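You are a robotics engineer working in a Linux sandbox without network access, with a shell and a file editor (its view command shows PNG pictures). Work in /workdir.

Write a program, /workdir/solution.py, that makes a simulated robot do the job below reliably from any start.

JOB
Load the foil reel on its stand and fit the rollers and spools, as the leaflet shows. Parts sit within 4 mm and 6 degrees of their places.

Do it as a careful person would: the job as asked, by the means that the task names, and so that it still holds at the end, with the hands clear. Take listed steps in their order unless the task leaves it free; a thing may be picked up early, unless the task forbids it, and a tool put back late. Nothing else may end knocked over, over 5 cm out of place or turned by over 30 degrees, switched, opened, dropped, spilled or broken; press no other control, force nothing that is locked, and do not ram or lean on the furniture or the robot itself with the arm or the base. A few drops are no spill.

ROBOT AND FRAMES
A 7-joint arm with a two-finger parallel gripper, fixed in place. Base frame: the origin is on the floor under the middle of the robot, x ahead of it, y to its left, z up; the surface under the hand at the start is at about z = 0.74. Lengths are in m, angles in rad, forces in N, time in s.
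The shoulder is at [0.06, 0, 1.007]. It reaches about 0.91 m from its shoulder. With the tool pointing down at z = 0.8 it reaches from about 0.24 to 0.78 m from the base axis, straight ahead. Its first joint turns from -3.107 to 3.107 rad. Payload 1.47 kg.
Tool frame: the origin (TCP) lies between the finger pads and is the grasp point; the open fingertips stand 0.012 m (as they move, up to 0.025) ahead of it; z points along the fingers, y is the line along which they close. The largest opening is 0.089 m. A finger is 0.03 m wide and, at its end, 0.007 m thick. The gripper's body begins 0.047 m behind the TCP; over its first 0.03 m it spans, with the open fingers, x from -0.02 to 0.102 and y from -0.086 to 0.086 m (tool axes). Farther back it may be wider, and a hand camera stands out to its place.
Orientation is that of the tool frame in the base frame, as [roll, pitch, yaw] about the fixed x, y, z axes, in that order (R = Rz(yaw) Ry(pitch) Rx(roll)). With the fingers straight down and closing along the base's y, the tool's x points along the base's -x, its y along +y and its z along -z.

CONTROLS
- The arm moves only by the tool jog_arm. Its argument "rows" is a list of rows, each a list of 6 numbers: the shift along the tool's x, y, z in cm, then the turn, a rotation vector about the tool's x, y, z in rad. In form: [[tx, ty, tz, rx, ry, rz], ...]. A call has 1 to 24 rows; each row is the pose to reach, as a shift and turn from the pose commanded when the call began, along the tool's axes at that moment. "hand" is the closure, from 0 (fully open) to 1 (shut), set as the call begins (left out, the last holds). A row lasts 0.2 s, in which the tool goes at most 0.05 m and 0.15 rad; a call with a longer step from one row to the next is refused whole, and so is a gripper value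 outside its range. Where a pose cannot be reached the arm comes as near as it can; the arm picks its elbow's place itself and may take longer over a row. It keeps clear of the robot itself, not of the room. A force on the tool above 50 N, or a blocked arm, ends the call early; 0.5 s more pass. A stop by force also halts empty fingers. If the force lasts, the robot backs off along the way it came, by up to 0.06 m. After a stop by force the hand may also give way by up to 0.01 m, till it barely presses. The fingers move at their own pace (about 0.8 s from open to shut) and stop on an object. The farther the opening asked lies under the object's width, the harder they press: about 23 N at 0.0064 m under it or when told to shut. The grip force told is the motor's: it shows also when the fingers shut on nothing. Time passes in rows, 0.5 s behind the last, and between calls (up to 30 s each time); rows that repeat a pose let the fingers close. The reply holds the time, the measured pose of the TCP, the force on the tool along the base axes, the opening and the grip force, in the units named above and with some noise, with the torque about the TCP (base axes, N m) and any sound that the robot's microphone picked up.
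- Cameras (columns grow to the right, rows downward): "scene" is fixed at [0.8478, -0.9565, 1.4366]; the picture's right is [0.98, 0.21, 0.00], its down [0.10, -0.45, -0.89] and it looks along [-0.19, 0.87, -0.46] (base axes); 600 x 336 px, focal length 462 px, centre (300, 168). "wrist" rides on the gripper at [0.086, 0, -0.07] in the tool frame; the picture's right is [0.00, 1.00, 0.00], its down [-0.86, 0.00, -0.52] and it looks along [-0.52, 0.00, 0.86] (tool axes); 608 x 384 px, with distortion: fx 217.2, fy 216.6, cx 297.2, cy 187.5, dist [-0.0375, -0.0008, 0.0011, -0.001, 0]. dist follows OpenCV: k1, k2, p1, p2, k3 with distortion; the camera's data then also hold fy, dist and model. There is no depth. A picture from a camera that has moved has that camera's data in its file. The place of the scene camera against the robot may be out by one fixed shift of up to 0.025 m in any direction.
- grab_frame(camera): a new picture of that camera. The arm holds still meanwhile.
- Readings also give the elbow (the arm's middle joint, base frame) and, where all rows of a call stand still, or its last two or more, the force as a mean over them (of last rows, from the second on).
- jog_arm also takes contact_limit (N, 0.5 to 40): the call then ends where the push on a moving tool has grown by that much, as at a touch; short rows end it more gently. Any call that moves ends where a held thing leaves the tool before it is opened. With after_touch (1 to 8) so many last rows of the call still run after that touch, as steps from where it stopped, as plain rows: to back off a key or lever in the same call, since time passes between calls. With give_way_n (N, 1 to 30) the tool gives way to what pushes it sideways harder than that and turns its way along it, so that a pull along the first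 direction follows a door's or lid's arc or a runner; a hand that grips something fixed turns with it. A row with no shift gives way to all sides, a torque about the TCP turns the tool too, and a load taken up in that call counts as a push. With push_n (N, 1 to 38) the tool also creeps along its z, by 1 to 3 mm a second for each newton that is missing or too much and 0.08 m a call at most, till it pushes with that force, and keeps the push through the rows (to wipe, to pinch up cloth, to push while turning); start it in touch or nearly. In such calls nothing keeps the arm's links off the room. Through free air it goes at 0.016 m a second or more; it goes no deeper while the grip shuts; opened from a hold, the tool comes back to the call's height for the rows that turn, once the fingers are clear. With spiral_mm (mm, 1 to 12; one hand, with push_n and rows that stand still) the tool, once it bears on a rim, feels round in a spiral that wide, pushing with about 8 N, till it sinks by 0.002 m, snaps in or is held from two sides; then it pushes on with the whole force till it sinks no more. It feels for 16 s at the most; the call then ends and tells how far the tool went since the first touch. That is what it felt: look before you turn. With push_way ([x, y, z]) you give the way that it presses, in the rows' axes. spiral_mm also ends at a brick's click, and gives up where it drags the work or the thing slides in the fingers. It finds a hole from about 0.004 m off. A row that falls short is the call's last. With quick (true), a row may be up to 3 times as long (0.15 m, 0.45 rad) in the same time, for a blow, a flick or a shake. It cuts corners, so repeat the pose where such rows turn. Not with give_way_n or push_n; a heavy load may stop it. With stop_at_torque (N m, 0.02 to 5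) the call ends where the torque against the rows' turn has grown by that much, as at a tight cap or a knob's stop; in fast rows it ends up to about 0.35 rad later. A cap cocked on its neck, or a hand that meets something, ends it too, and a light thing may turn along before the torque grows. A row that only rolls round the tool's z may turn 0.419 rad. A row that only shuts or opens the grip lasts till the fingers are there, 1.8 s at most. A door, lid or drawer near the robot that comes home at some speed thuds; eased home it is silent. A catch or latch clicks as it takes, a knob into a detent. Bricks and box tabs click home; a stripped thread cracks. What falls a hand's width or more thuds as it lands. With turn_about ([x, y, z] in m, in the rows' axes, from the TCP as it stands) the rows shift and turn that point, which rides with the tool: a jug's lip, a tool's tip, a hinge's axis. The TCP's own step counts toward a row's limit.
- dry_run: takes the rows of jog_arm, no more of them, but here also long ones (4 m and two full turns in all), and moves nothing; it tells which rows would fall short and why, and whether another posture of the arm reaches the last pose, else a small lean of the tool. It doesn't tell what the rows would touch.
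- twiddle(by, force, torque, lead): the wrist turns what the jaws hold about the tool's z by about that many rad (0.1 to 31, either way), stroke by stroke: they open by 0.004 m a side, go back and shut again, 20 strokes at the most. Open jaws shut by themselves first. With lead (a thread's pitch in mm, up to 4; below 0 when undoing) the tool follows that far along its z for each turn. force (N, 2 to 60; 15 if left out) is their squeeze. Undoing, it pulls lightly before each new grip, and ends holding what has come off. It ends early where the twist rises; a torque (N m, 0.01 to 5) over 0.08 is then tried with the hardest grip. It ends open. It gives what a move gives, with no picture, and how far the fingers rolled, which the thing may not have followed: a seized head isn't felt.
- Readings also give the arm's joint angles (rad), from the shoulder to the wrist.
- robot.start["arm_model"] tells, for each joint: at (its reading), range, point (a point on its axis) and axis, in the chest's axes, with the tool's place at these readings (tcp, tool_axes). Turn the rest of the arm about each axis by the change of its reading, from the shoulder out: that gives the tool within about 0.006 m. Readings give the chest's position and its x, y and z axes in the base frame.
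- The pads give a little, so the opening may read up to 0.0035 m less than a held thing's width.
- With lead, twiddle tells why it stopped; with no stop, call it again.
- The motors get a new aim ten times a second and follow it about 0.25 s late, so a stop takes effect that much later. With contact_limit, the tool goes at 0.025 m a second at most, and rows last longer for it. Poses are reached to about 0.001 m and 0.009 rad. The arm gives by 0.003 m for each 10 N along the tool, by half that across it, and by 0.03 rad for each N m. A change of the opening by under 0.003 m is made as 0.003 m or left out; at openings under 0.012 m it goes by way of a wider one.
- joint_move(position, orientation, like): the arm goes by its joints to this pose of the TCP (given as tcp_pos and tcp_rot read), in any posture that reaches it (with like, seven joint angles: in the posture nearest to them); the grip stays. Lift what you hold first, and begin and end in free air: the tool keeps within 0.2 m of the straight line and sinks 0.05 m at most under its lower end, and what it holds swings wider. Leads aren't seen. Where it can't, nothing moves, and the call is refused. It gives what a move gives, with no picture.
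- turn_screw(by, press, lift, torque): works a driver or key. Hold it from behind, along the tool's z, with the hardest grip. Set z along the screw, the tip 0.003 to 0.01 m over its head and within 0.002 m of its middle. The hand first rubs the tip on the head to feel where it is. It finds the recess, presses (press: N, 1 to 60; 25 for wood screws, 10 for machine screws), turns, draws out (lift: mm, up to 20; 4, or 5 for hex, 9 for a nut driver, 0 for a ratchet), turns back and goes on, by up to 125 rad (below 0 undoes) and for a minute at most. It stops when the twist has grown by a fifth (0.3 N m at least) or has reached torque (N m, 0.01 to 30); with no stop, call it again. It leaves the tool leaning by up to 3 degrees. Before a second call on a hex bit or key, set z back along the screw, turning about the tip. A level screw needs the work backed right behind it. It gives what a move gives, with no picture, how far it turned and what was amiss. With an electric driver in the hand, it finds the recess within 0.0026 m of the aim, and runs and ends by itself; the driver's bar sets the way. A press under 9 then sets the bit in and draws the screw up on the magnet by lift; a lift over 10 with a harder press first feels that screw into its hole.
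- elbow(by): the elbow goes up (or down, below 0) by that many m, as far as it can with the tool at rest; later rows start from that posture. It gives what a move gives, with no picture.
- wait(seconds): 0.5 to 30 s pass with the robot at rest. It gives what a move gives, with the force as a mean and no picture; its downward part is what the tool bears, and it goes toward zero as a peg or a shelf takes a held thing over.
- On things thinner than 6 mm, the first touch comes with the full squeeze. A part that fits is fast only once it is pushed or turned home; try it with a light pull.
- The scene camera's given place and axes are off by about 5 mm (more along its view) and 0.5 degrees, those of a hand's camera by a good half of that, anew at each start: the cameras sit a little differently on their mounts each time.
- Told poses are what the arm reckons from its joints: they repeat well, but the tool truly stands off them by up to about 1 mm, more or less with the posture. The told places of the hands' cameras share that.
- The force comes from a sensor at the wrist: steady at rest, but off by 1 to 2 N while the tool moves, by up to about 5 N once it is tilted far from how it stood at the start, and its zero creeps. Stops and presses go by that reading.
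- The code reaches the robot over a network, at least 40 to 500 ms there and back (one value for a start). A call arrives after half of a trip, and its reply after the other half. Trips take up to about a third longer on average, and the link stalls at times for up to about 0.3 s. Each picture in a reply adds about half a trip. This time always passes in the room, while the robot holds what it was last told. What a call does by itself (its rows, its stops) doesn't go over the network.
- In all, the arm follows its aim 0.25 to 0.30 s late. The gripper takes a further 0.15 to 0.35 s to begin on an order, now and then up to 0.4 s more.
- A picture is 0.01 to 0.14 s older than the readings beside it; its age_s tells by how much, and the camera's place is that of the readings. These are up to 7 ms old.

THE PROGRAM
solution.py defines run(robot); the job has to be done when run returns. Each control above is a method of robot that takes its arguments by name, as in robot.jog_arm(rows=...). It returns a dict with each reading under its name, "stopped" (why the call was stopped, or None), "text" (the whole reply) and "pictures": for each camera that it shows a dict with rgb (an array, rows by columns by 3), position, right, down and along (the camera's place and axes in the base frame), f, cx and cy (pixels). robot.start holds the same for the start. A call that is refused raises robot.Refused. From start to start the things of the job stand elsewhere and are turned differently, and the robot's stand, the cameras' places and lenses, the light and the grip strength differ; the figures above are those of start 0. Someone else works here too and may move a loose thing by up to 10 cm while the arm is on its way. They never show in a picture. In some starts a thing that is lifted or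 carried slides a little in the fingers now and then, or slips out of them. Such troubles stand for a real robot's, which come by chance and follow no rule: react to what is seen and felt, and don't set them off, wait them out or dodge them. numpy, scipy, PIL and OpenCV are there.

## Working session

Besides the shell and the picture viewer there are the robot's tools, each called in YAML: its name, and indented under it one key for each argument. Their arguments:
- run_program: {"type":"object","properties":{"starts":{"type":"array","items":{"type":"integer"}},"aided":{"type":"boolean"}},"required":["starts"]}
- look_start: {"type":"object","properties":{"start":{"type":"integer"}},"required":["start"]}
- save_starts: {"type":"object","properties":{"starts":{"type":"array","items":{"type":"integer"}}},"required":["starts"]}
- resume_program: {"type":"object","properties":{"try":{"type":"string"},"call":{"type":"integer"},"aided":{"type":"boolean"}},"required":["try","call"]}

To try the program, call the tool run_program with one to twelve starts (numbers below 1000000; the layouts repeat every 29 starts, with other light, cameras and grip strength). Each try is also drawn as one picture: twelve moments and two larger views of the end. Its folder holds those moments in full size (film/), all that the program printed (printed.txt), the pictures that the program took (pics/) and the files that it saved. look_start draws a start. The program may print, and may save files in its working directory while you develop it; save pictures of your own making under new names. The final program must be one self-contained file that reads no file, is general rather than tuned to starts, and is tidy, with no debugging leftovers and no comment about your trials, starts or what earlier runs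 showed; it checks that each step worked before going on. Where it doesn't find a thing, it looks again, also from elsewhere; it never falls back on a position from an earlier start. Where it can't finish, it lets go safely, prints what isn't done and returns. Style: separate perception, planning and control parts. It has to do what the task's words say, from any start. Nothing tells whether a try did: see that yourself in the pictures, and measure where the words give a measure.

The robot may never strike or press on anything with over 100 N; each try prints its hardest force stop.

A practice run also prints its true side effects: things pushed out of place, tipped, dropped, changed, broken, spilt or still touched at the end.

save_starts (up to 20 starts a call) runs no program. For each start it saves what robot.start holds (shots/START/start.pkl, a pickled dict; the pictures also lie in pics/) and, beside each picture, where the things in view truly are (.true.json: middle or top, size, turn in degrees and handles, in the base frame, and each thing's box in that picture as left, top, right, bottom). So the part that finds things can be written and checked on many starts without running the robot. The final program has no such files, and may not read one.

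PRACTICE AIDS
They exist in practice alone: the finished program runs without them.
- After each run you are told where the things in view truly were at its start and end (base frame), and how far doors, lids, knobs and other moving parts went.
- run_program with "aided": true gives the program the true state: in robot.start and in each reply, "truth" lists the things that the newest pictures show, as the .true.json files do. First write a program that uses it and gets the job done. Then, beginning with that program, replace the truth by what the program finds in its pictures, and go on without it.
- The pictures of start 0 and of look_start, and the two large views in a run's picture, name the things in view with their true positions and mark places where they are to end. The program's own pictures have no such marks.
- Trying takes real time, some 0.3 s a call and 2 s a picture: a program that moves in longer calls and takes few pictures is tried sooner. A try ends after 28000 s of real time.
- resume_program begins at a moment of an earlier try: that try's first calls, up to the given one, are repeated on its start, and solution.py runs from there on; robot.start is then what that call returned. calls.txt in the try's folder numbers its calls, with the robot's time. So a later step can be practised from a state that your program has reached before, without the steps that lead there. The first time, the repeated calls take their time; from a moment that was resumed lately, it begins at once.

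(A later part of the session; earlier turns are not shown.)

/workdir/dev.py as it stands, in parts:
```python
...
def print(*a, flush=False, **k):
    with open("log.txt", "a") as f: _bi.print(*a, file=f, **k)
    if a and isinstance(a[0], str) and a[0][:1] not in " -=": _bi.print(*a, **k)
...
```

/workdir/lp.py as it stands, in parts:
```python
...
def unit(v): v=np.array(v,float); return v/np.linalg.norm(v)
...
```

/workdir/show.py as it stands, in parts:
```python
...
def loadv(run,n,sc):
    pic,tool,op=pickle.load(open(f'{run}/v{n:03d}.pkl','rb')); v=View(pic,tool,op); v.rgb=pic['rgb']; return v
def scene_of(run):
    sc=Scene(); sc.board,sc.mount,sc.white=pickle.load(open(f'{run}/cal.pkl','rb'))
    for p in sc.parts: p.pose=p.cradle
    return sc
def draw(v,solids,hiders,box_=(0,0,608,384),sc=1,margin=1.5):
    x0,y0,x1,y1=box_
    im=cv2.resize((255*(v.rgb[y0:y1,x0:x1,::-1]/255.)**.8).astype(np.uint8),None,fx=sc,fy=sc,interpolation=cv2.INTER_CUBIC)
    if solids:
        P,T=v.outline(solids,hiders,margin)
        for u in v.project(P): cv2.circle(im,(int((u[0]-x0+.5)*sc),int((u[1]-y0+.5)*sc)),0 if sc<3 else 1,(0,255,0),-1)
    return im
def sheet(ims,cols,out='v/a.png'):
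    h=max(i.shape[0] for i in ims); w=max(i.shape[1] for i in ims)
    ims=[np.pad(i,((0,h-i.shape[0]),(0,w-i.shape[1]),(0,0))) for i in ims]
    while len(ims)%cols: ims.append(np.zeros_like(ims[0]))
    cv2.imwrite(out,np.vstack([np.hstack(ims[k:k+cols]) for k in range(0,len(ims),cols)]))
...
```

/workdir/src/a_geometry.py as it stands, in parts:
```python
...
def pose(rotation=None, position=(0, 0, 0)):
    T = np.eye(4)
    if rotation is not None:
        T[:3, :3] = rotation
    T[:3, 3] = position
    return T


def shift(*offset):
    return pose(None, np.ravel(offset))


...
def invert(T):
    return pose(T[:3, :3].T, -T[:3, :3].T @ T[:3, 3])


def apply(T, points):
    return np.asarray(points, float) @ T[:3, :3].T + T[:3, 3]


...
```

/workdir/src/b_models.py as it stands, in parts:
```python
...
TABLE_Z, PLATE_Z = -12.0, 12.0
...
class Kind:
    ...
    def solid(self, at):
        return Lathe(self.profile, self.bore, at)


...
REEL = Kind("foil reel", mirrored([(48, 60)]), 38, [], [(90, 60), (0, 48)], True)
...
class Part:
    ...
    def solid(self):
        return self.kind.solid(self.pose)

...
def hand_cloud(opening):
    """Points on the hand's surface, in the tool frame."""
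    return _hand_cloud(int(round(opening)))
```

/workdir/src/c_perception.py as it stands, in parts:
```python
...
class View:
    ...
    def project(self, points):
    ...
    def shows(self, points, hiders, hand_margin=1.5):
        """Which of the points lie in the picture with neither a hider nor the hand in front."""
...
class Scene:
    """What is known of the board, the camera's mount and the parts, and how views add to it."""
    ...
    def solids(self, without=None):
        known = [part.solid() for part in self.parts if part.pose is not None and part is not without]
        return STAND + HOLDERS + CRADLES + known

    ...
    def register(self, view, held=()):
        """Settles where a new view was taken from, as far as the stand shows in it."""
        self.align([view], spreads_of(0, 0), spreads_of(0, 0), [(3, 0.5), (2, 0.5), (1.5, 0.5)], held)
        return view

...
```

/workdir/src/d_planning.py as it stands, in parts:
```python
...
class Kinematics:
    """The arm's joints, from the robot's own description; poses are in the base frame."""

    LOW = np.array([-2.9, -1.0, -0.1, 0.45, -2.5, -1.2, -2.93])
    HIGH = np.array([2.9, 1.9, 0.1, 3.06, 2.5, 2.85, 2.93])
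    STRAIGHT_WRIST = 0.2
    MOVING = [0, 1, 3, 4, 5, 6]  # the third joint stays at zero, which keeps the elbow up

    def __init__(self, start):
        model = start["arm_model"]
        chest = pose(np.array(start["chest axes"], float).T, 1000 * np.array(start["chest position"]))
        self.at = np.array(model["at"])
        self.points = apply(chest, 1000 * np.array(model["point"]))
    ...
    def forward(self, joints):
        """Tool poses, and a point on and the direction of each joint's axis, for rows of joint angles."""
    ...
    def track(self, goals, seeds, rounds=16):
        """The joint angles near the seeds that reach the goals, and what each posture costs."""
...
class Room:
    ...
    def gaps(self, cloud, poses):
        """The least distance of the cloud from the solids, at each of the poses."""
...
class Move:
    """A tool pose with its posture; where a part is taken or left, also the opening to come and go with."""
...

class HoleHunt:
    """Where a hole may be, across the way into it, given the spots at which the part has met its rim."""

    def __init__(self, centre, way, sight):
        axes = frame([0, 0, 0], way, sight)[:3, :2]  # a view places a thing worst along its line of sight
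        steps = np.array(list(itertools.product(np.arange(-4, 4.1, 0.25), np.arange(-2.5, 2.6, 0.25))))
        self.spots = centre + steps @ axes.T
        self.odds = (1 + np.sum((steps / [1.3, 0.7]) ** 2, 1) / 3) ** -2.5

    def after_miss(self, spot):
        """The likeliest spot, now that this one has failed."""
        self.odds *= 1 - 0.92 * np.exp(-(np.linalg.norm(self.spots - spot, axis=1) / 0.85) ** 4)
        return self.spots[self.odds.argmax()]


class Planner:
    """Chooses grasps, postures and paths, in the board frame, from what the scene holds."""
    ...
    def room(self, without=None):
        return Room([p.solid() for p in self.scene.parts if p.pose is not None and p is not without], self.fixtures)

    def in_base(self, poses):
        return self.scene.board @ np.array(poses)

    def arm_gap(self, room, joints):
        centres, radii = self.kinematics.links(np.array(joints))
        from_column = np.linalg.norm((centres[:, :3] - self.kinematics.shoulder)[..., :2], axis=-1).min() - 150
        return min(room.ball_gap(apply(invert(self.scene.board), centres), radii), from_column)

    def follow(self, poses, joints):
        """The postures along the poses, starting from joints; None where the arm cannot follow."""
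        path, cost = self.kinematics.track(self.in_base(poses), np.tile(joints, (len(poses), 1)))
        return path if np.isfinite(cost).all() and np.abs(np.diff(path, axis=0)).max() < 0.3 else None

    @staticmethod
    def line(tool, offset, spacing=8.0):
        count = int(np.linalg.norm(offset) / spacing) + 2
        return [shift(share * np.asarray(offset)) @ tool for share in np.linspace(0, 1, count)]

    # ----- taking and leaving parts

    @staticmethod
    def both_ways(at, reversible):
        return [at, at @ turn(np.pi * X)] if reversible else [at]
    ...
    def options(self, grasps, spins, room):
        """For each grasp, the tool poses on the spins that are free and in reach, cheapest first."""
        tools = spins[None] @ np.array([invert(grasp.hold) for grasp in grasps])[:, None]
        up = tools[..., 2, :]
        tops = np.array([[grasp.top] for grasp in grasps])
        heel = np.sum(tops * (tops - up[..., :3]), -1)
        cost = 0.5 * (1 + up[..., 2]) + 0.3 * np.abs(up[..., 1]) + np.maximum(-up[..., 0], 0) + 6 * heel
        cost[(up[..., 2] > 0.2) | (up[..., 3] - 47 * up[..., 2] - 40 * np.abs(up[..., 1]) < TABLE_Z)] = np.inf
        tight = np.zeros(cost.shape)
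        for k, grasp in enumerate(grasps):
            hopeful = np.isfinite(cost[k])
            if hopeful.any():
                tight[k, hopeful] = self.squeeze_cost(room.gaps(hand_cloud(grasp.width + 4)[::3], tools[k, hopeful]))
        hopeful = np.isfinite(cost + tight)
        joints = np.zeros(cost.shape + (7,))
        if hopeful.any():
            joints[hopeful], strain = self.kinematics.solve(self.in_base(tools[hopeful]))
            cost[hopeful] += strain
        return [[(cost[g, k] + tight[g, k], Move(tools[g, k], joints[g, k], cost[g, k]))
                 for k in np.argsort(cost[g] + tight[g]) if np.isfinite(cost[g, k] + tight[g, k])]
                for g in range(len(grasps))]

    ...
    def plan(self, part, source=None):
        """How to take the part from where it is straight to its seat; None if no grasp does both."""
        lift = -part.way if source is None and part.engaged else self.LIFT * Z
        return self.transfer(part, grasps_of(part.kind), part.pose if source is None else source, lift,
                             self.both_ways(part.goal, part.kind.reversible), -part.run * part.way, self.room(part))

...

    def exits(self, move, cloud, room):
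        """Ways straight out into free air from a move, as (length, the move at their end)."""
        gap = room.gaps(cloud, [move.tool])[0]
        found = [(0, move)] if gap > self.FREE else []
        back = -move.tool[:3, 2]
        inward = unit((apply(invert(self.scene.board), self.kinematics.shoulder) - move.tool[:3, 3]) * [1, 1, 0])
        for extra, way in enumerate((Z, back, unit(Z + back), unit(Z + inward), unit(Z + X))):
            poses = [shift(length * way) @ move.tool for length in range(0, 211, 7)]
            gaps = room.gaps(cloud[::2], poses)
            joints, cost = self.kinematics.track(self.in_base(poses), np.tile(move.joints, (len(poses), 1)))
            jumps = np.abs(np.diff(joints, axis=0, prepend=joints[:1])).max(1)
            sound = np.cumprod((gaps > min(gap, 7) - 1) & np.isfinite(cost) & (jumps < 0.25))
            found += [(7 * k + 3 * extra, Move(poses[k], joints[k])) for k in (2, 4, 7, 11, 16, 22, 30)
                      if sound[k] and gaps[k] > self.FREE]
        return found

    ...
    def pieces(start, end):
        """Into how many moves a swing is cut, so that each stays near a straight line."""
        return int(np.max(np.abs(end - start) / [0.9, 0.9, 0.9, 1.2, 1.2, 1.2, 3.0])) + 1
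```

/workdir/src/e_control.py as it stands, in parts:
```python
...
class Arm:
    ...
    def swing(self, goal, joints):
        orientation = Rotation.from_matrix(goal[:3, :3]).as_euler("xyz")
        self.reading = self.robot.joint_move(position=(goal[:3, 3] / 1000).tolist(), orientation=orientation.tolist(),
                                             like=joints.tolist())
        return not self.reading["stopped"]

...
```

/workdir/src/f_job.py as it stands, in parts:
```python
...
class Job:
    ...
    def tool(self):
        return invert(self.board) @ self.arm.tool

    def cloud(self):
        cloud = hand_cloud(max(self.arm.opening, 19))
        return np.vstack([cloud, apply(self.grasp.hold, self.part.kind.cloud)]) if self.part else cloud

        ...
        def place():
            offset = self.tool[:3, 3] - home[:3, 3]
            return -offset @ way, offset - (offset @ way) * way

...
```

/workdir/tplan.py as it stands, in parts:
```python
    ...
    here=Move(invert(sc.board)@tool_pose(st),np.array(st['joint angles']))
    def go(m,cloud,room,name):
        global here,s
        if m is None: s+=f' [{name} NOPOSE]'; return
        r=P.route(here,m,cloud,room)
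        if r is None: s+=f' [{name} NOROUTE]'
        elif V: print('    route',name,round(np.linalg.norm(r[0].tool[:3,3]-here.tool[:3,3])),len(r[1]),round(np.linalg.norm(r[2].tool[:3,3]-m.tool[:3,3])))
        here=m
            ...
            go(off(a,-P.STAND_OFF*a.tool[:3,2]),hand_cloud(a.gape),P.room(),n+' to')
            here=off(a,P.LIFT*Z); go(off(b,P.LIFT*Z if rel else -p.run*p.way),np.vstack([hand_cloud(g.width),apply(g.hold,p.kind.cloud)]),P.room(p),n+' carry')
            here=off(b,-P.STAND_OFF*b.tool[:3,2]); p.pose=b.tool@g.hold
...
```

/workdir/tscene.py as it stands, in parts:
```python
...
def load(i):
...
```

resume_program:
  try: "012_start0"
  call: 73
  aided: true

```text
start 0: the program crashed; ended at 311 s after 73 calls; force stops 0; side effects: none; picture: runs/015_start0/film.png
truly, at the start (base frame, m): cork brake disc middle [0.376, 0.257, 0.782], turned 45.0 degrees; core cone middle [0.477, 0.4, 0.806], turned 100.0 degrees; core cone middle [0.767, -0.11, 0.806], turned 170.0 degrees; narrow foil reel middle [0.384, 0.49, 0.812], turned 45.0 degrees; brass collar middle [0.689, -0.053, 0.771], turned 45.0 degrees; lock pin middle [0.773, 0.085, 0.761], turned -154.0 degrees; guide roller middle [0.308, 0.393, 0.763], turned -135.0 degrees; edge spool middle [0.834, -0.145, 0.767], turned -116.0 degrees; guide roller middle [0.262, 0.347, 0.763], turned -135.0 degrees; edge spool middle [0.844, -0.052, 0.767], turned 24.0 degrees; reel stand middle [0.573, 0.219, 0.816], turned -45.0 degrees; reel parts board middle [0.58, 0.198, 0.759], turned -45.0 degrees
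truly, at the end (base frame, m): core cone middle [0.587, 0.304, 0.846], turned 62.0 degrees; core cone middle [0.766, -0.111, 0.806], turned -140.0 degrees; narrow foil reel middle [0.389, 0.49, 0.812], turned 48.0 degrees; brass collar middle [0.689, -0.053, 0.771], turned 45.0 degrees; lock pin middle [0.773, 0.086, 0.761], turned -154.0 degrees; edge spool middle [0.834, -0.145, 0.767], turned -116.0 degrees; guide roller middle [0.262, 0.347, 0.763], turned -135.0 degrees; edge spool middle [0.844, -0.052, 0.767], turned 24.0 degrees; reel stand middle [0.573, 0.219, 0.816], turned -45.0 degrees; reel parts board middle [0.58, 0.198, 0.759], turned -45.0 degrees
TEST 3 (np.float64(1.1901077167134586), array([-0.62,  0.78,  0.03]), array([0.  , 0.17, 0.98]))
shut [3.1 0.3 0.5] 23.8 25.817203035886003 [([0.384, 0.49, 0.812], 45.0, 90)]
up 0 [ 0.6  0.5 -4.3] 23.8 [-0.83  0.29  0.03] [-0.01 -1.37 -0.25] 0.71 [([0.383, 0.49, 0.847], 34.0, 90)]
up 1 [ 0.5  0.4 -4.3] 23.8 [-1.74  0.27  0.89] [-0.02 -1.64 -1.01] 0.73 [([0.383, 0.49, 0.847], 78.0, 91)]
up 2 [ 0.7  0.4 -4.4] 23.8 [-1.67  0.06  0.94] [-0.03 -1.62 -1.  ] 0.74 [([0.383, 0.49, 0.847], 67.0, 90)]
up 3 [ 0.5  0.6 -4.3] 23.8 [-1.6   0.13  1.1 ] [-0.02 -1.58 -0.99] 0.72 [([0.384, 0.49, 0.847], 52.0, 90)]
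TEST 4 (np.float64(1.2327649842392614), array([ 0.56,  0.81, -0.16]), array([0.  , 0.34, 0.94]))
shut [-0.8  3.1  2. ] 24.2 25.368520126465768 [([0.385, 0.49, 0.812], -153.0, 90)]
up 0 [ 0.1  1.  -5.2] 23.8 [ 0.04 -0.34  0.18] [ 0.04  0.81 -1.59] 0.36 [([0.389, 0.492, 0.846], 28.0, 90)]
up 1 [ 0.   0.5 -5.1] 23.8 [ 0.47  2.03 -0.73] [ 0.02 -0.08 -2.09] 0.37 [([0.389, 0.494, 0.848], 53.0, 90)]
up 2 [ 0.2  1.2 -4.9] 23.8 [-0.66  0.37 -0.77] [ 0.04  1.59 -0.71] 0.31 [([0.389, 0.492, 0.845], 54.0, 90)]
up 3 [ 0.3  1.  -5.3] 23.8 [-0.89 -0.35 -0.59] [-0.    0.04 -0.34] 0.33 [([0.389, 0.492, 0.846], 57.0, 90)]
TEST 3 (np.float64(1.2099831930117773), array([-0.61,  0.79,  0.03]), array([0.  , 0.17, 0.98]))
Traceback (most recent call last):
  File "solution.py", line 1841, in run
    tool, part.pose = seen @ invert(part.pose) @ take.tool, seen
                      ~~~~~^~~~~~~~~~~~~~~~~~~
ValueError: matmul: Input operand 0 does not have enough dimensions (has 0, gufunc core with signature (n?,k),(k,m?)->(n?,m?) requires 1)
```

```bash
cd /workdir && grep -E "view|check|TEST" runs/015_start0/log.txt | cut -c1-130 | tr '\n' ';' | cut -c1-1200; cat > t2.py <<'E'
from show import *
run='runs/015_start0'; sc=scene_of(run); ims=[]
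for p in sc.parts[:2]: p.pose=p.seat
for n,dz in ((14,0),(15,35),(19,0),(20,35)):
    v=loadv(run,n,sc); sc.register(v); s=REEL.solid(shift(0,0,dz)@sc.parts[2].cradle); sc.parts[2].pose=shift(0,0,dz)@sc.parts[2].cradle
    ims.append(draw(v,[s],sc.solids()))
sheet(ims,2)
E
python t2.py
```

```text
TEST 3 (np.float64(1.1901077167134586), array([-0.62,  0.78,  0.03]), array([0.  , 0.17, 0.98]));  view 14 t=202;    check foil reel at=[-344.58   66.77   60.21    1.     -0.     -0.  ] d=[ 0.81 -0.83 -0.11] agree=0.7;  view 15 t=214;  view 16 t=218;  view 17 t=222;  view 18 t=226;TEST 4 (np.float64(1.2327649842392614), array([ 0.56,  0.81, -0.16]), array([0.  , 0.34, 0.94]));  view 19 t=254;    check foil reel at=[-345.45   67.38   60.12    1.     -0.01   -0.  ] d=[-0.87  0.61 -0.09] agree=0.66;  view 20 t=266;  view 21 t=271;  view 22 t=276;  view 23 t=281;TEST 3 (np.float64(1.2099831930117773), array([-0.61,  0.79,  0.03]), array([0.  , 0.17, 0.98]));  view 24 t=310;    check foil reel at=None d=None agree=0.21;
```

View /workdir/v/a.png

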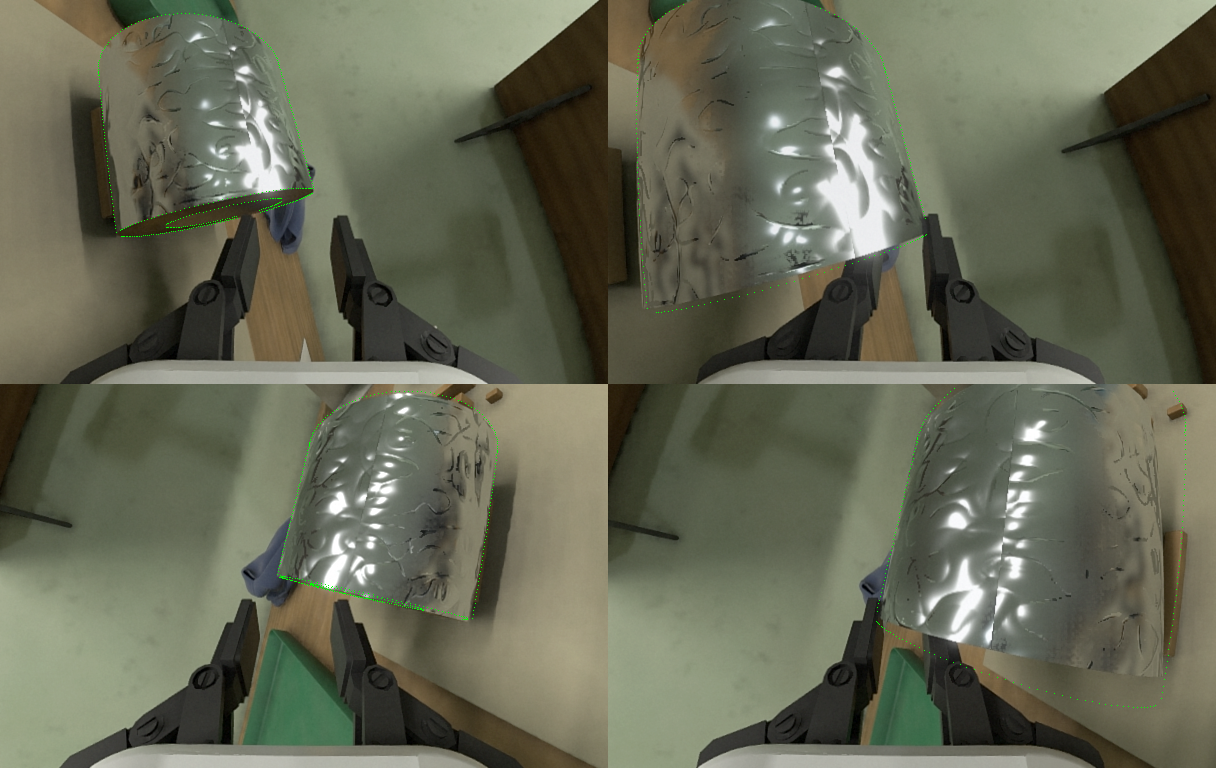

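```bash
cd /workdir && export OMP_NUM_THREADS=1 OPENBLAS_NUM_THREADS=1; grep -B12 -A3 -m1 "no free way" runs/012_start2/printed.txt | cut -c1-190; (python tplan.py 1 2 5 > /tmp/a.txt &  python tplan.py 10 24 > /tmp/b.txt; wait); cat /tmp/a.txt /tmp/b.txt | cut -c1-220
```

```text
    insert left=82.24 free=True push=[0.14 0.14 0.2 ] beside=[0.   0.39 0.01]
    insert left=37.41 free=True push=[-0.14  0.14  0.4 ] beside=[ 0.   -0.41  0.21]
    insert left=8.42 free=True push=[ 1.12 -2.7   0.99] beside=[ 0.   -0.29  0.11]
    insert left=0.14 free=True push=[ 1.12 -1.85  2.39] beside=[ 0.   -0.89  0.51]
    opening 38.9 -> 38.4 F=0.1
  view 16 t=251
    register d=[ 0.04 -0.58 -0.24  0.06 -0.03  0.08]
    check foil reel at=[-31.26  80.11  93.92   1.     0.    -0.01] d=[ 0.01  0.91 -1.67] agree=0.84
    confirm errors=[1.04 1.1  0.36] seated=True
-- call 104 t=251: core cone
== core cone 0.7s G1.2 [32.5   0.   17.76  1.    0.    0.  ] take z[ 0. -0. -1.] x[-1.    0.01 -0.  ] c0.3 leave z[-0.  0. -1.] x[-1.  0.  0.] c0.1
    opening 52.0 -> 52.4 F=0.1
core cone: there is no free way there
-- call 105 t=253: core cone
== core cone 0.6s G1.2 [32.5   0.   17.76  1.    0.    0.  ] take z[ 0. -0. -1.] x[-1.    0.01 -0.  ] c0.3 leave z[-0.  0. -1.] x[-1.  0.  0.] c0.1
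    opening 52.0 -> 52.4 F=0.1
layout 1: isc:2.0 one:1.4 eel:6.3 one:1.6 lar:1.2 [collar carry NOROUTE] pin:3.6 ler:3.0 ler:2.6 ool:3.3 ool:1.8 15s
layout 2: isc:2.0 one:1.3 eel:5.9 [l reel carry NOROUTE] one:1.6 lar:1.2 pin:2.6 ler:3.0 ler:2.6 ool:2.5 ool:3.0 12s
layout 5: isc:2.0 one:1.4 eel:6.3 [l reel carry NOROUTE] one:1.6 lar:1.2 [collar carry NOROUTE] pin:2.6 ler:3.0 ler:2.6 ool:1.7 ool:2.9 12s
  10 ck pin RELOC 0.8s NONE
layout 10: isc:2.0 one:1.4 eel:6.3 [l reel carry NOROUTE] one:1.6 lar:1.2 [collar carry NOROUTE] ck pin:NONE ler:3.0 ler:2.6 ool:1.7 ool:2.0 12s
  24  spool RELOC 0.6s NONE
layout 24: isc:2.0 one:1.3 [e cone carry NOROUTE] eel:7.0 one:1.7 lar:1.2 pin:2.6 ler:3.1 ler:2.6  spool:NONE ool:2.5 11s
```

```bash
cd /workdir && export OMP_NUM_THREADS=1 OPENBLAS_NUM_THREADS=1; cat > t2.py <<'E'
from tscene import *
np.set_printoptions(precision=2,suppress=True,linewidth=200)
for i,k in ((1,4),(2,2),(5,2),(24,1)):
    st,ts,th=load(i); sc=Scene(); sc.board=ts.board; sc.parts=ts.parts
    P=Planner(Kinematics(st),sc)
    for p in sc.parts[:k]: p.pose=p.seat
    p=sc.parts[k]; g,a,b=P.plan(p); room=P.room(p)
    def off(m,d):
        T=shift(d)@m.tool; return Move(T,P.kinematics.track(P.in_base([T]),[m.joints])[0][0])
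    s,e=off(a,25*Z),off(b,-p.run*p.way); cloud=np.vstack([hand_cloud(g.width),apply(g.hold,p.kind.cloud)])
    print(i,k,s.joints,e.joints,room.gaps(cloud,[s.tool,e.tool]))
    for m in (s,e): print('   ',[(l,(x.tool[:3,3]-m.tool[:3,3]).round().tolist()) for l,x in P.exits(m,cloud,room)][:12])
E
python t2.py
```

```text
1 4 [0.21 0.63 0.   1.61 0.   0.9  0.99] [ 0.53  1.08  0.    0.68 -0.    1.38  1.32] [19.6 10. ]
    [(0, [0.0, 0.0, 0.0]), (14, [0.0, 0.0, 14.0]), (28, [0.0, 0.0, 28.0]), (49, [0.0, 0.0, 49.0]), (77, [0.0, 0.0, 77.0]), (112, [0.0, 0.0, 112.0]), (154, [0.0, 0.0, 154.0]), (210, [0.0, 0.0, 210.0]), (17, [0.0, 0.0, 14.0]), (31, [0.0, 0.0, 28.0]), (52, [0.0, 0.0, 49.0]), (80, [0.0, 0.0, 77.0])]
    []
2 2 [0.53 0.45 0.   2.51 2.3  1.58 1.89] [-0.23  1.03  0.    1.17  1.41  1.51  2.9 ] [13.6 23.6]
    [(14, [0.0, 0.0, 14.0]), (28, [0.0, 0.0, 28.0]), (49, [0.0, 0.0, 49.0]), (77, [0.0, 0.0, 77.0]), (112, [0.0, 0.0, 112.0]), (154, [0.0, 0.0, 154.0]), (210, [0.0, 0.0, 210.0]), (20, [6.0, -9.0, 9.0]), (34, [12.0, -17.0, 18.0]), (55, [21.0, -30.0, 32.0]), (83, [33.0, -48.0, 51.0]), (118, [47.0, -69.0, 74.0])]
    [(0, [0.0, 0.0, 0.0]), (14, [0.0, 0.0, 14.0]), (17, [8.0, -11.0, 2.0]), (31, [16.0, -23.0, 4.0]), (52, [27.0, -40.0, 8.0]), (80, [43.0, -63.0, 12.0]), (20, [5.0, -7.0, 11.0]), (34, [10.0, -15.0, 21.0]), (23, [-6.0, -8.0, 10.0])]
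5 2 [ 0.85  0.91  0.    1.72 -0.73 -0.85 -0.73] [0.13 0.99 0.   1.25 1.64 1.23 2.88] [13.6 23.6]
    [(14, [0.0, 0.0, 14.0]), (28, [0.0, 0.0, 28.0]), (49, [0.0, 0.0, 49.0]), (77, [0.0, 0.0, 77.0]), (112, [0.0, 0.0, 112.0]), (154, [0.0, 0.0, 154.0]), (210, [0.0, 0.0, 210.0]), (31, [16.0, -22.0, 8.0]), (52, [27.0, -38.0, 15.0]), (80, [43.0, -60.0, 23.0]), (115, [63.0, -87.0, 33.0]), (157, [86.0, -119.0, 46.0])]
    [(0, [0.0, 0.0, 0.0]), (14, [0.0, 0.0, 14.0]), (17, [8.0, -11.0, 2.0]), (31, [16.0, -23.0, 4.0]), (52, [27.0, -40.0, 8.0]), (157, [86.0, -125.0, 25.0]), (20, [5.0, -7.0, 11.0]), (34, [10.0, -15.0, 21.0]), (55, [18.0, -26.0, 37.0]), (83, [28.0, -41.0, 59.0]), (23, [-4.0, -9.0, 10.0]), (26, [10.0, 0.0, 10.0])]
24 1 [ 0.82  0.66  0.    1.48  0.    1.   -1.53] [ 0.32  1.12  0.    0.63  0.    1.39 -2.03] [ 7.08 10.6 ]
    [(14, [0.0, 0.0, 14.0]), (28, [0.0, 0.0, 28.0]), (49, [0.0, 0.0, 49.0]), (77, [0.0, 0.0, 77.0]), (112, [0.0, 0.0, 112.0]), (154, [0.0, 0.0, 154.0]), (210, [0.0, 0.0, 210.0]), (17, [0.0, 0.0, 14.0]), (31, [0.0, 0.0, 28.0]), (52, [0.0, 0.0, 49.0]), (80, [0.0, 0.0, 77.0]), (115, [0.0, 0.0, 112.0])]
    []
```

```bash
cd /workdir && export OMP_NUM_THREADS=1 OPENBLAS_NUM_THREADS=1; cat > t2.py <<'E'
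from show import *
np.set_printoptions(precision=2,suppress=True,linewidth=200)
ang=np.arange(0,6.28,0.1)
for run in ('runs/012_start0','runs/012_start2','runs/012_start4','runs/012_start7','runs/008_start3'):
    sc=scene_of(run)
    for n in range(1,7):
        try: v=loadv(run,n,sc)
        except Exception as e: continue
        v.place(sc.board,sc.mount); at=sc.parts[2].cradle
        for name,pts in (('paper',[(r*np.cos(a),r*np.sin(a),z) for a in ang for r in (46,51,56) for z in (-48.1,48.1)]),('core',[(40*np.cos(a),40*np.sin(a),z) for a in ang for z in (-48.1,48.1)])):
            p=apply(at,pts); p=p[v.shows(p,sc.solids(),3)]
            if len(p)>30:
                px=np.round(v.project(p)).astype(int); t=v.tint[px[:,1],px[:,0]]-sc.white
                print(run[-10:],n,name,len(p),np.median(t,0),t.std(0))
        p=np.array([(x,y,-12) for x in range(-300,300,20) for y in (-190,-200)],float); p=p[v.shows(p,sc.solids(),3)]
        if len(p)>10 and n==3:
            px=np.round(v.project(p)).astype(int); t=v.tint[px[:,1],px[:,0]]-sc.white; print('   table',np.median(t,0),t.std(0))
ims=[]
for run,ns in (('runs/012_start0',(15,16)),('runs/012_start7',(16,17))):
    sc=scene_of(run)
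    for n in ns: ims.append(draw(loadv(run,n,sc),[],[]))
sheet(ims,2)
E
python t2.py
```

```text
012_start0 1 paper 32 [ 0.31 -0.84 -1.2 ] [0.1  0.21 0.11]
012_start0 3 paper 129 [ 0.31 -0.88 -1.14] [0.07 0.08 0.12]
012_start0 3 core 43 [ 0.25 -0.57 -1.01] [0.09 0.08 0.09]
012_start0 6 paper 71 [ 0.31 -0.88 -1.3 ] [0.1  0.19 0.13]
012_start2 1 paper 35 [ 0.28 -0.66 -0.86] [0.13 0.18 0.1 ]
012_start2 3 paper 129 [ 0.31 -0.8  -1.08] [0.04 0.12 0.17]
012_start2 3 core 45 [ 0.23 -0.53 -0.96] [0.14 0.14 0.16]
012_start4 3 paper 129 [ 0.29 -0.8  -1.06] [0.05 0.07 0.11]
012_start4 3 core 43 [ 0.22 -0.55 -0.96] [0.05 0.04 0.1 ]
012_start7 1 paper 38 [ 0.33 -0.72 -1.14] [0.1  0.23 0.13]
008_start3 1 paper 33 [ 0.32 -0.78 -1.28] [0.18 0.3  0.22]
   table [ 0.12 -0.11 -0.46] [0.01 0.04 0.19]
008_start3 6 paper 40 [ 0.29 -0.76 -1.13] [0.09 0.1  0.07]
```

View /workdir/v/a.png

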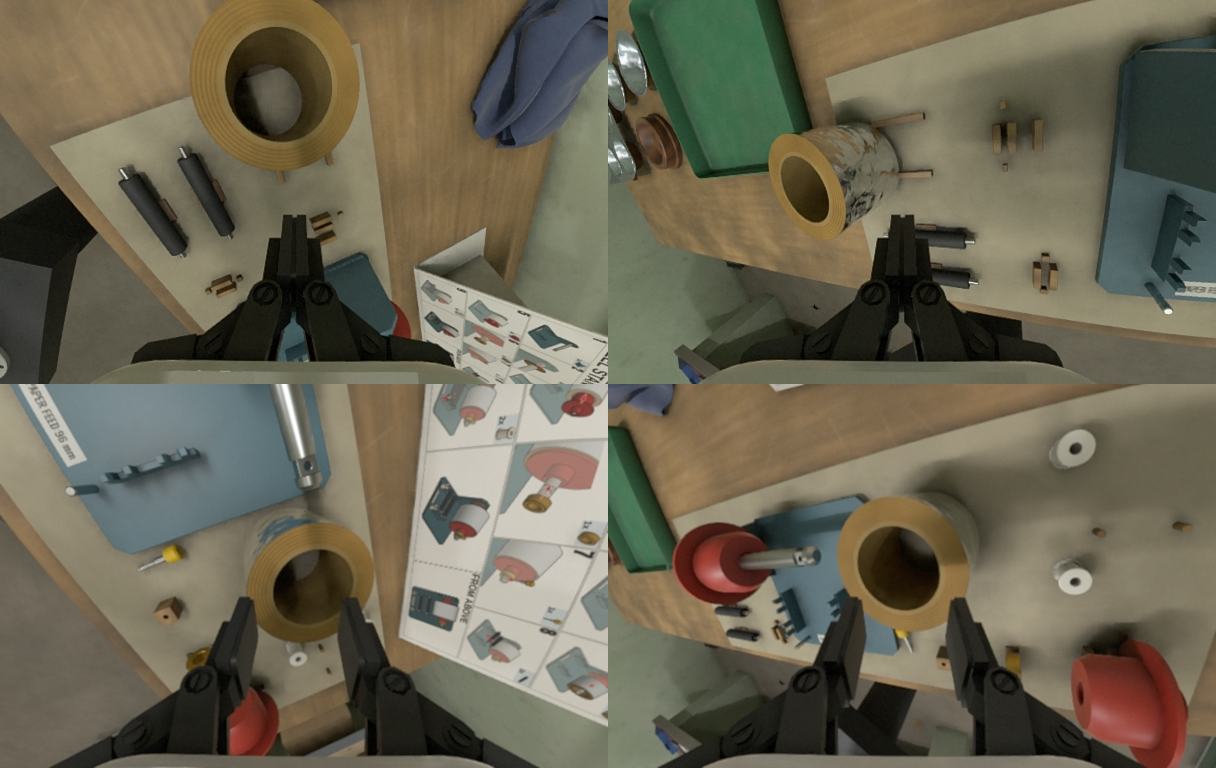

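```bash
cd /workdir && python - <<'E'
import pickle,numpy as np
st=pickle.load(open('shots/0/start.pkl','rb')); print(st['arm_model']['range'])
import json
for i in (6,10,12,27,28,22,21,24):
    import sys; sys.argv=['x']
    from tscene import *
    np.set_printoptions(precision=2,suppress=True,linewidth=200)
    st,ts,th=load(i); k=Kinematics(st); sh=apply(invert(ts.board),k.shoulder)
    print(i,sh.round(),[(p.kind.name[-4:],p.pose[:3,3].round().tolist(),p.pose[:3,2].round(2).tolist(),round(np.linalg.norm(p.pose[:3,3]-sh))) for p in ts.parts if p.cradle is None and p.pose is not None])
E
```

```text
[[-3.05433, 3.05433], [-2.02458, 2.05949], [-3.05433, 3.05433], [-0.05236, 3.15905], [-3.05433, 3.05433], [-1.65806, 3.10669], [-3.05433, 3.05433]]
6 [-128. -508.  255.] [(' pin', [459.0, 93.0, -5.0], [-0.09, -0.98, -0.16], 879), ('pool', [305.0, 31.0, 15.0], [0.0, 0.0, 1.0], 731), ('pool', [368.0, 150.0, 15.0], [0.0, 0.0, 1.0], 858)]
10 [ -78. -607.  255.] [(' pin', [439.0, -1.0, 5.0], [-0.64, 0.69, 0.34], 835), ('pool', [215.0, -95.0, 15.0], [0.0, 0.0, 1.0], 637), ('pool', [210.0, 62.0, 15.0], [0.0, 0.0, 1.0], 767)]
12 [-127. -558.  255.] [(' pin', [454.0, 93.0, -3.0], [-0.09, -1.0, -0.0], 910), ('pool', [182.0, 56.0, 15.0], [0.0, 0.0, 1.0], 728), ('pool', [179.0, 149.0, 15.0], [0.0, 0.0, 1.0], 807)]
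27 [ -78. -457.  255.] [(' pin', [462.0, -95.0, -5.0], [0.17, 0.97, -0.16], 700), ('pool', [169.0, -53.0, 15.0], [0.0, 0.0, 1.0], 531), ('pool', [278.0, -1.0, 15.0], [0.0, 0.0, 1.0], 626)]
28 [ -78. -558.  255.] [(' pin', [448.0, 88.0, 2.0], [0.7, -0.55, -0.45], 871), ('pool', [282.0, 146.0, 15.0], [0.0, 0.0, 1.0], 826), ('pool', [283.0, 49.0, 15.0], [0.0, 0.0, 1.0], 745)]
22 [ -77. -508.  255.] [('pool', [191.0, 138.0, 15.0], [0.0, 0.0, 1.0], 739), ('pool', [433.0, -75.0, 15.0], [0.0, 0.0, 1.0], 711)]
21 [-178. -608.  255.] [(' pin', [292.0, 44.0, 9.0], [0.97, 0.24, -0.0], 840), ('pool', [159.0, -38.0, 15.0], [0.0, 0.0, 1.0], 704), ('pool', [215.0, -25.0, 15.0], [0.0, 0.0, 1.0], 743)]
24 [-178. -557.  255.] [(' pin', [161.0, -25.0, 9.0], [0.87, -0.5, -0.0], 677), ('pool', [471.0, 24.0, 0.0], [0.99, 0.1, 0.0], 908), ('pool', [152.0, 126.0, 15.0], [0.0, 0.0, 1.0], 795)]
```

```bash
cd /workdir && cp -r src src_v1 && python - <<'E'
s=open('src/d_planning.py').read()
s=s.replace("LOW = np.array([-2.9, -1.0, -0.1, 0.45, -2.5, -1.2, -2.93])","LOW = np.array([-2.9, -1.0, -0.1, 0.45, -2.9, -1.2, -2.93])")
s=s.replace("HIGH = np.array([2.9, 1.9, 0.1, 3.06, 2.5, 2.85, 2.93])","HIGH = np.array([2.9, 1.9, 0.1, 3.06, 2.9, 2.85, 2.93])")
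s=s.replace('''            cost[hopeful] += strain
''','''            cost[hopeful] += strain
            cost += 3 * np.any(tops, -1) * (joints[..., 5] < 0)  # to flip the wrist would turn the part over
''')
a=s.index('    def exits(self'); b=s.index('    @staticmethod\n    def pieces')
s=s[:a]+'''    def exits(self, move, load, room):
        """Ways straight out into free air from a move, as (cost, the move at their end)."""
        gap = room.gaps(load.cloud, [move.tool])[0]
        headroom = apply(move.tool, load.cloud)[:, 2].min() - load.floor
        found = [(0, move)] if gap > self.FREE and headroom > 0 else []
        others = [unit(way) for way in itertools.product((-1, 0, 1), (-1, 0, 1), (0, 1)) if any(way[:2])]
        for rank, way in enumerate([Z, -move.tool[:3, 2]] + others):
            poses = [shift(length * way) @ move.tool for length in range(0, 211, 7)]
            gaps = room.gaps(load.cloud[::2], poses)
            joints, cost = self.kinematics.track(self.in_base(poses), np.tile(move.joints, (len(poses), 1)))
            jumps = np.abs(np.diff(joints, axis=0, prepend=joints[:1])).max(1)
            sound = np.cumprod((gaps > min(gap - 0.5, 6)) & np.isfinite(cost) & (jumps < 0.25))
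            found += [(7 * k + 15 * min(rank, 2), Move(poses[k], joints[k])) for k in (2, 4, 7, 11, 16, 22, 30)
                      if sound[k] and gaps[k] > self.FREE and headroom + 7 * k * way[2] > 0]
        return sorted(found, key=lambda entry: entry[0])

    def swing_is_free(self, corners, load, room):
        """Whether the arm may go by its joints through these postures."""
        joints = np.vstack([np.linspace(a, b, int(np.abs(b - a).max() / 0.025) + 2) for a, b in zip(corners, corners[1:])])
        tools = invert(self.scene.board) @ self.kinematics.forward(joints)[0]
        upright = tools[:, 2, :3] @ load.top
        return (tools[:, 2, 3].min() > TABLE_Z and tools[:, 2, 2].max() < 0.4 and upright.min() > upright[[0, -1]].min() - 0.25
                and (tools[:, 2, :3] @ load.cloud[::4].T + tools[:, 2, 3:]).min() > load.floor - 8
                and all(room.gaps(load.cloud[::4], tools[k::5]).min() > self.FREE - 4 for k in range(min(5, len(tools))))
                and self.arm_gap(room, joints[::2]) > 10)

    def route(self, start, goal, load, room):
        """A way from start to goal: (end of the straight way out, postures to swing through, start of the way in)."""
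        pairs = [(a + b + 0.5 * max(a, b), out, entry)
                 for (a, out), (b, entry) in itertools.product(self.exits(start, load, room), self.exits(goal, load, room))]
        pairs.sort(key=lambda pair: pair[0])
        chance = np.random.default_rng(0)
        for spread in (0.12, 0.3, 0.6) if pairs else ():
            routes = [(cost, out, [], entry) for cost, out, entry in (pairs[:60] if spread < 0.2 else pairs[60::7][:100])]
            for _ in range(400):
                cost, out, entry = pairs[int(min(len(pairs), 2000 * spread) * chance.random() ** 2)]
                bend = spread * (chance.normal(size=7) * [0.7, 1, 0, 1, 1, 1, 0.5] - [0, 0.7, 0, 0, 0, 0, 0])
                via = out.joints + chance.uniform(0.3, 0.7) * (entry.joints - out.joints) + bend
                if np.all((via > self.kinematics.LOW + 0.05) & (via < self.kinematics.HIGH - 0.05)) and abs(via[5]) > 0.3:
                    routes.append((cost + 30 + 250 * np.linalg.norm(bend), out, [via], entry))
            for _, out, vias, entry in sorted(routes, key=lambda route: route[0]):
                corners = [out.joints] + vias + [entry.joints]
                if self.swing_is_free(corners, load, room):
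                    legs = zip(corners, corners[1:])
                    return out, [q for a, b in legs for q in np.linspace(a, b, self.pieces(a, b) + 1)[1:]], entry
        return None

'''+s[b:]
s=s.replace('''class HoleHunt:''','''class Load:
    """What travels with the tool: points on it, the way in it that should stay up, and how low it may swing."""

    def __init__(self, cloud, top=(0, 0, 0), floor=TABLE_Z):
        self.cloud, self.top, self.floor = cloud, np.array(top, float), floor


class HoleHunt:''')
open('src/d_planning.py','w').write(s)
s=open('tplan.py').read()
s=s.replace("r=P.route(here,m,cloud,room)","t=time.time(); r=P.route(here,m,Load(cloud,top),room)\n        if time.time()-t>1.5: s+=f' [{name} {time.time()-t:.0f}s]'").replace("def go(m,cloud,room,name):","def go(m,cloud,room,name,top=(0,0,0)):").replace("n+' carry')","n+' carry',g.top)")
open('tplan.py','w').write(s)
E
export OMP_NUM_THREADS=1 OPENBLAS_NUM_THREADS=1; (python tplan.py $(seq 0 2 28) > /tmp/a.txt &  python tplan.py $(seq 1 2 27) > /tmp/b.txt; wait); cat /tmp/a.txt /tmp/b.txt | grep layout | sort -k2 -n | cut -c1-220
```

```text
layout 0: isc:2.0 one:1.3 eel:6.3 one:1.7 lar:1.2 pin:2.8 ler:3.0 ler:2.6 ool:3.6 ool:3.4 16s
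layout 1: isc:2.0 one:1.4 eel:6.0 one:1.6 lar:1.2 pin:3.6 ler:3.0 ler:2.6 ool:3.3 ool:1.8 16s
layout 2: isc:2.0 one:1.3 eel:5.7 one:1.6 lar:1.2 pin:2.6 ler:3.0 ler:2.6 ool:2.5 ool:3.0 14s
layout 3: isc:2.0 one:1.3 eel:4.6 one:1.6 lar:1.2 pin:3.6 ler:3.1 ler:2.6 ool:1.7 ool:1.7 13s
layout 4: isc:2.0 one:1.3 eel:4.2 one:1.6 lar:1.2 pin:2.5 ler:3.0 ler:2.6 ool:4.8 ool:2.5 15s
layout 5: isc:2.0 one:1.4 eel:6.0 one:1.6 lar:1.2 pin:2.6 ler:3.0 ler:2.6 ool:1.7 ool:2.9 16s
layout 6: isc:2.0 one:1.3 eel:4.3 one:1.6 lar:1.2 ck pin:NONE ler:3.0 ler:2.6 ool:1.7 ool:3.2 13s
layout 7: isc:2.0 one:1.3 eel:4.3 one:1.6 lar:1.2 pin:2.6 ler:3.0 ler:2.6 ool:1.8 ool:3.1 21s
layout 8: isc:2.0 one:1.3 eel:4.3 one:1.6 lar:1.2 pin:2.8 ler:3.0 ler:2.6 ool:3.9 ool:1.7 17s
layout 9: isc:2.0 one:1.3 eel:4.2 one:1.6 lar:1.2 pin:3.5 ler:3.0 ler:2.6 ool:1.7 ool:1.7 15s
layout 10: isc:2.0 one:1.4 eel:6.0 one:1.6 lar:1.2 ck pin:NONE ler:3.0 ler:2.6 ool:1.7 ool:2.0 16s
layout 11: isc:2.0 one:1.3 eel:4.3 one:1.6 lar:1.2 pin:4.0 ler:3.0 ler:2.6 ool:3.9 ool:1.7 17s
layout 12: isc:2.0 one:1.3 eel:4.3 one:1.6 lar:1.2 ck pin:NONE ler:3.0 ler:2.6 ool:1.7 ool:2.5 18s
layout 13: isc:2.0 one:1.3 eel:4.3 one:1.6 lar:1.2 pin:1.8 pin:2.4 ler:3.0 ler:2.6 ool:4.9 ool:4.4 ool:1.7 23s
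layout 14: isc:2.0 one:1.3 eel:4.3 one:1.6 lar:1.2 pin:2.6 pin:2.4 ler:3.0 ler:2.6 ool:3.0 ool:4.4 ool:1.7 21s
layout 15: isc:2.0 one:1.3 eel:4.3 one:1.6 lar:1.2 pin:2.6 pin:2.8 ler:3.0 ler:2.6 ool:1.7 ool:1.7 20s
layout 16: isc:2.0 one:1.3 eel:5.8 one:1.6 lar:1.2 pin:2.6 ler:3.0 ler:2.6 ool:2.5 ool:1.7 18s
layout 17: isc:2.0 one:1.3 eel:4.3 one:1.6 lar:1.2 pin:2.3 ler:3.0 ler:2.6 ool:1.7 ool:2.5 13s
layout 18: isc:2.0 one:1.3 eel:4.3 one:1.6 lar:1.2 pin:2.3 ler:3.0 ler:2.6 ool:1.7 ool:3.7 13s
layout 19: isc:2.0 one:1.3 eel:4.3 one:1.6 lar:1.2 pin:2.4 ler:3.0 ler:2.6 ool:3.5 ool:1.7 15s
layout 20: isc:2.0 one:1.3 eel:4.3 one:1.6 lar:1.2 pin:3.7 ler:3.0 ler:2.6 ool:4.8 ool:1.7 14s
layout 21: isc:2.1 one:1.4 eel:6.4 one:1.8 lar:1.3 pin:3.6 ler:3.1 ler:2.5 ool:1.7 ool:1.7 16s
layout 22: isc:2.0 one:1.3 eel:4.3 one:1.6 lar:1.2 ler:3.0 ler:2.6 ool:1.7 ool:1.7 12s
layout 23: isc:2.0 one:1.3 eel:5.7 one:1.6 lar:1.2 pin:2.6 ler:3.0 ler:2.6 ool:2.9 ool:3.4 17s
layout 24: isc:2.0 one:1.3 eel:6.4 one:1.7 lar:1.2 pin:2.6 ler:3.1 ler:2.6  spool:NONE ool:2.5 21s
layout 25: isc:2.0 one:1.3 eel:4.2 one:1.6 lar:1.2 pin:2.5 pin:2.3 ler:3.0 ler:2.6 ool:4.1 ool:2.5 19s
layout 26: isc:2.0 one:1.3 eel:4.2 one:1.6 lar:1.2 pin:4.3 ler:3.0 ler:2.6 ool:1.7 ool:1.7 21s
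layout 27: isc:2.0 one:1.3 eel:4.3 one:1.6 lar:1.2 ck pin:NONE ler:3.0 ler:2.6 ool:1.8 ool:1.7 14s
layout 28: isc:2.0 one:1.3 eel:4.3 one:1.6 lar:1.2 ck pin:NONE ler:3.0 ler:2.6 ool:3.4 ool:1.7 16s
```

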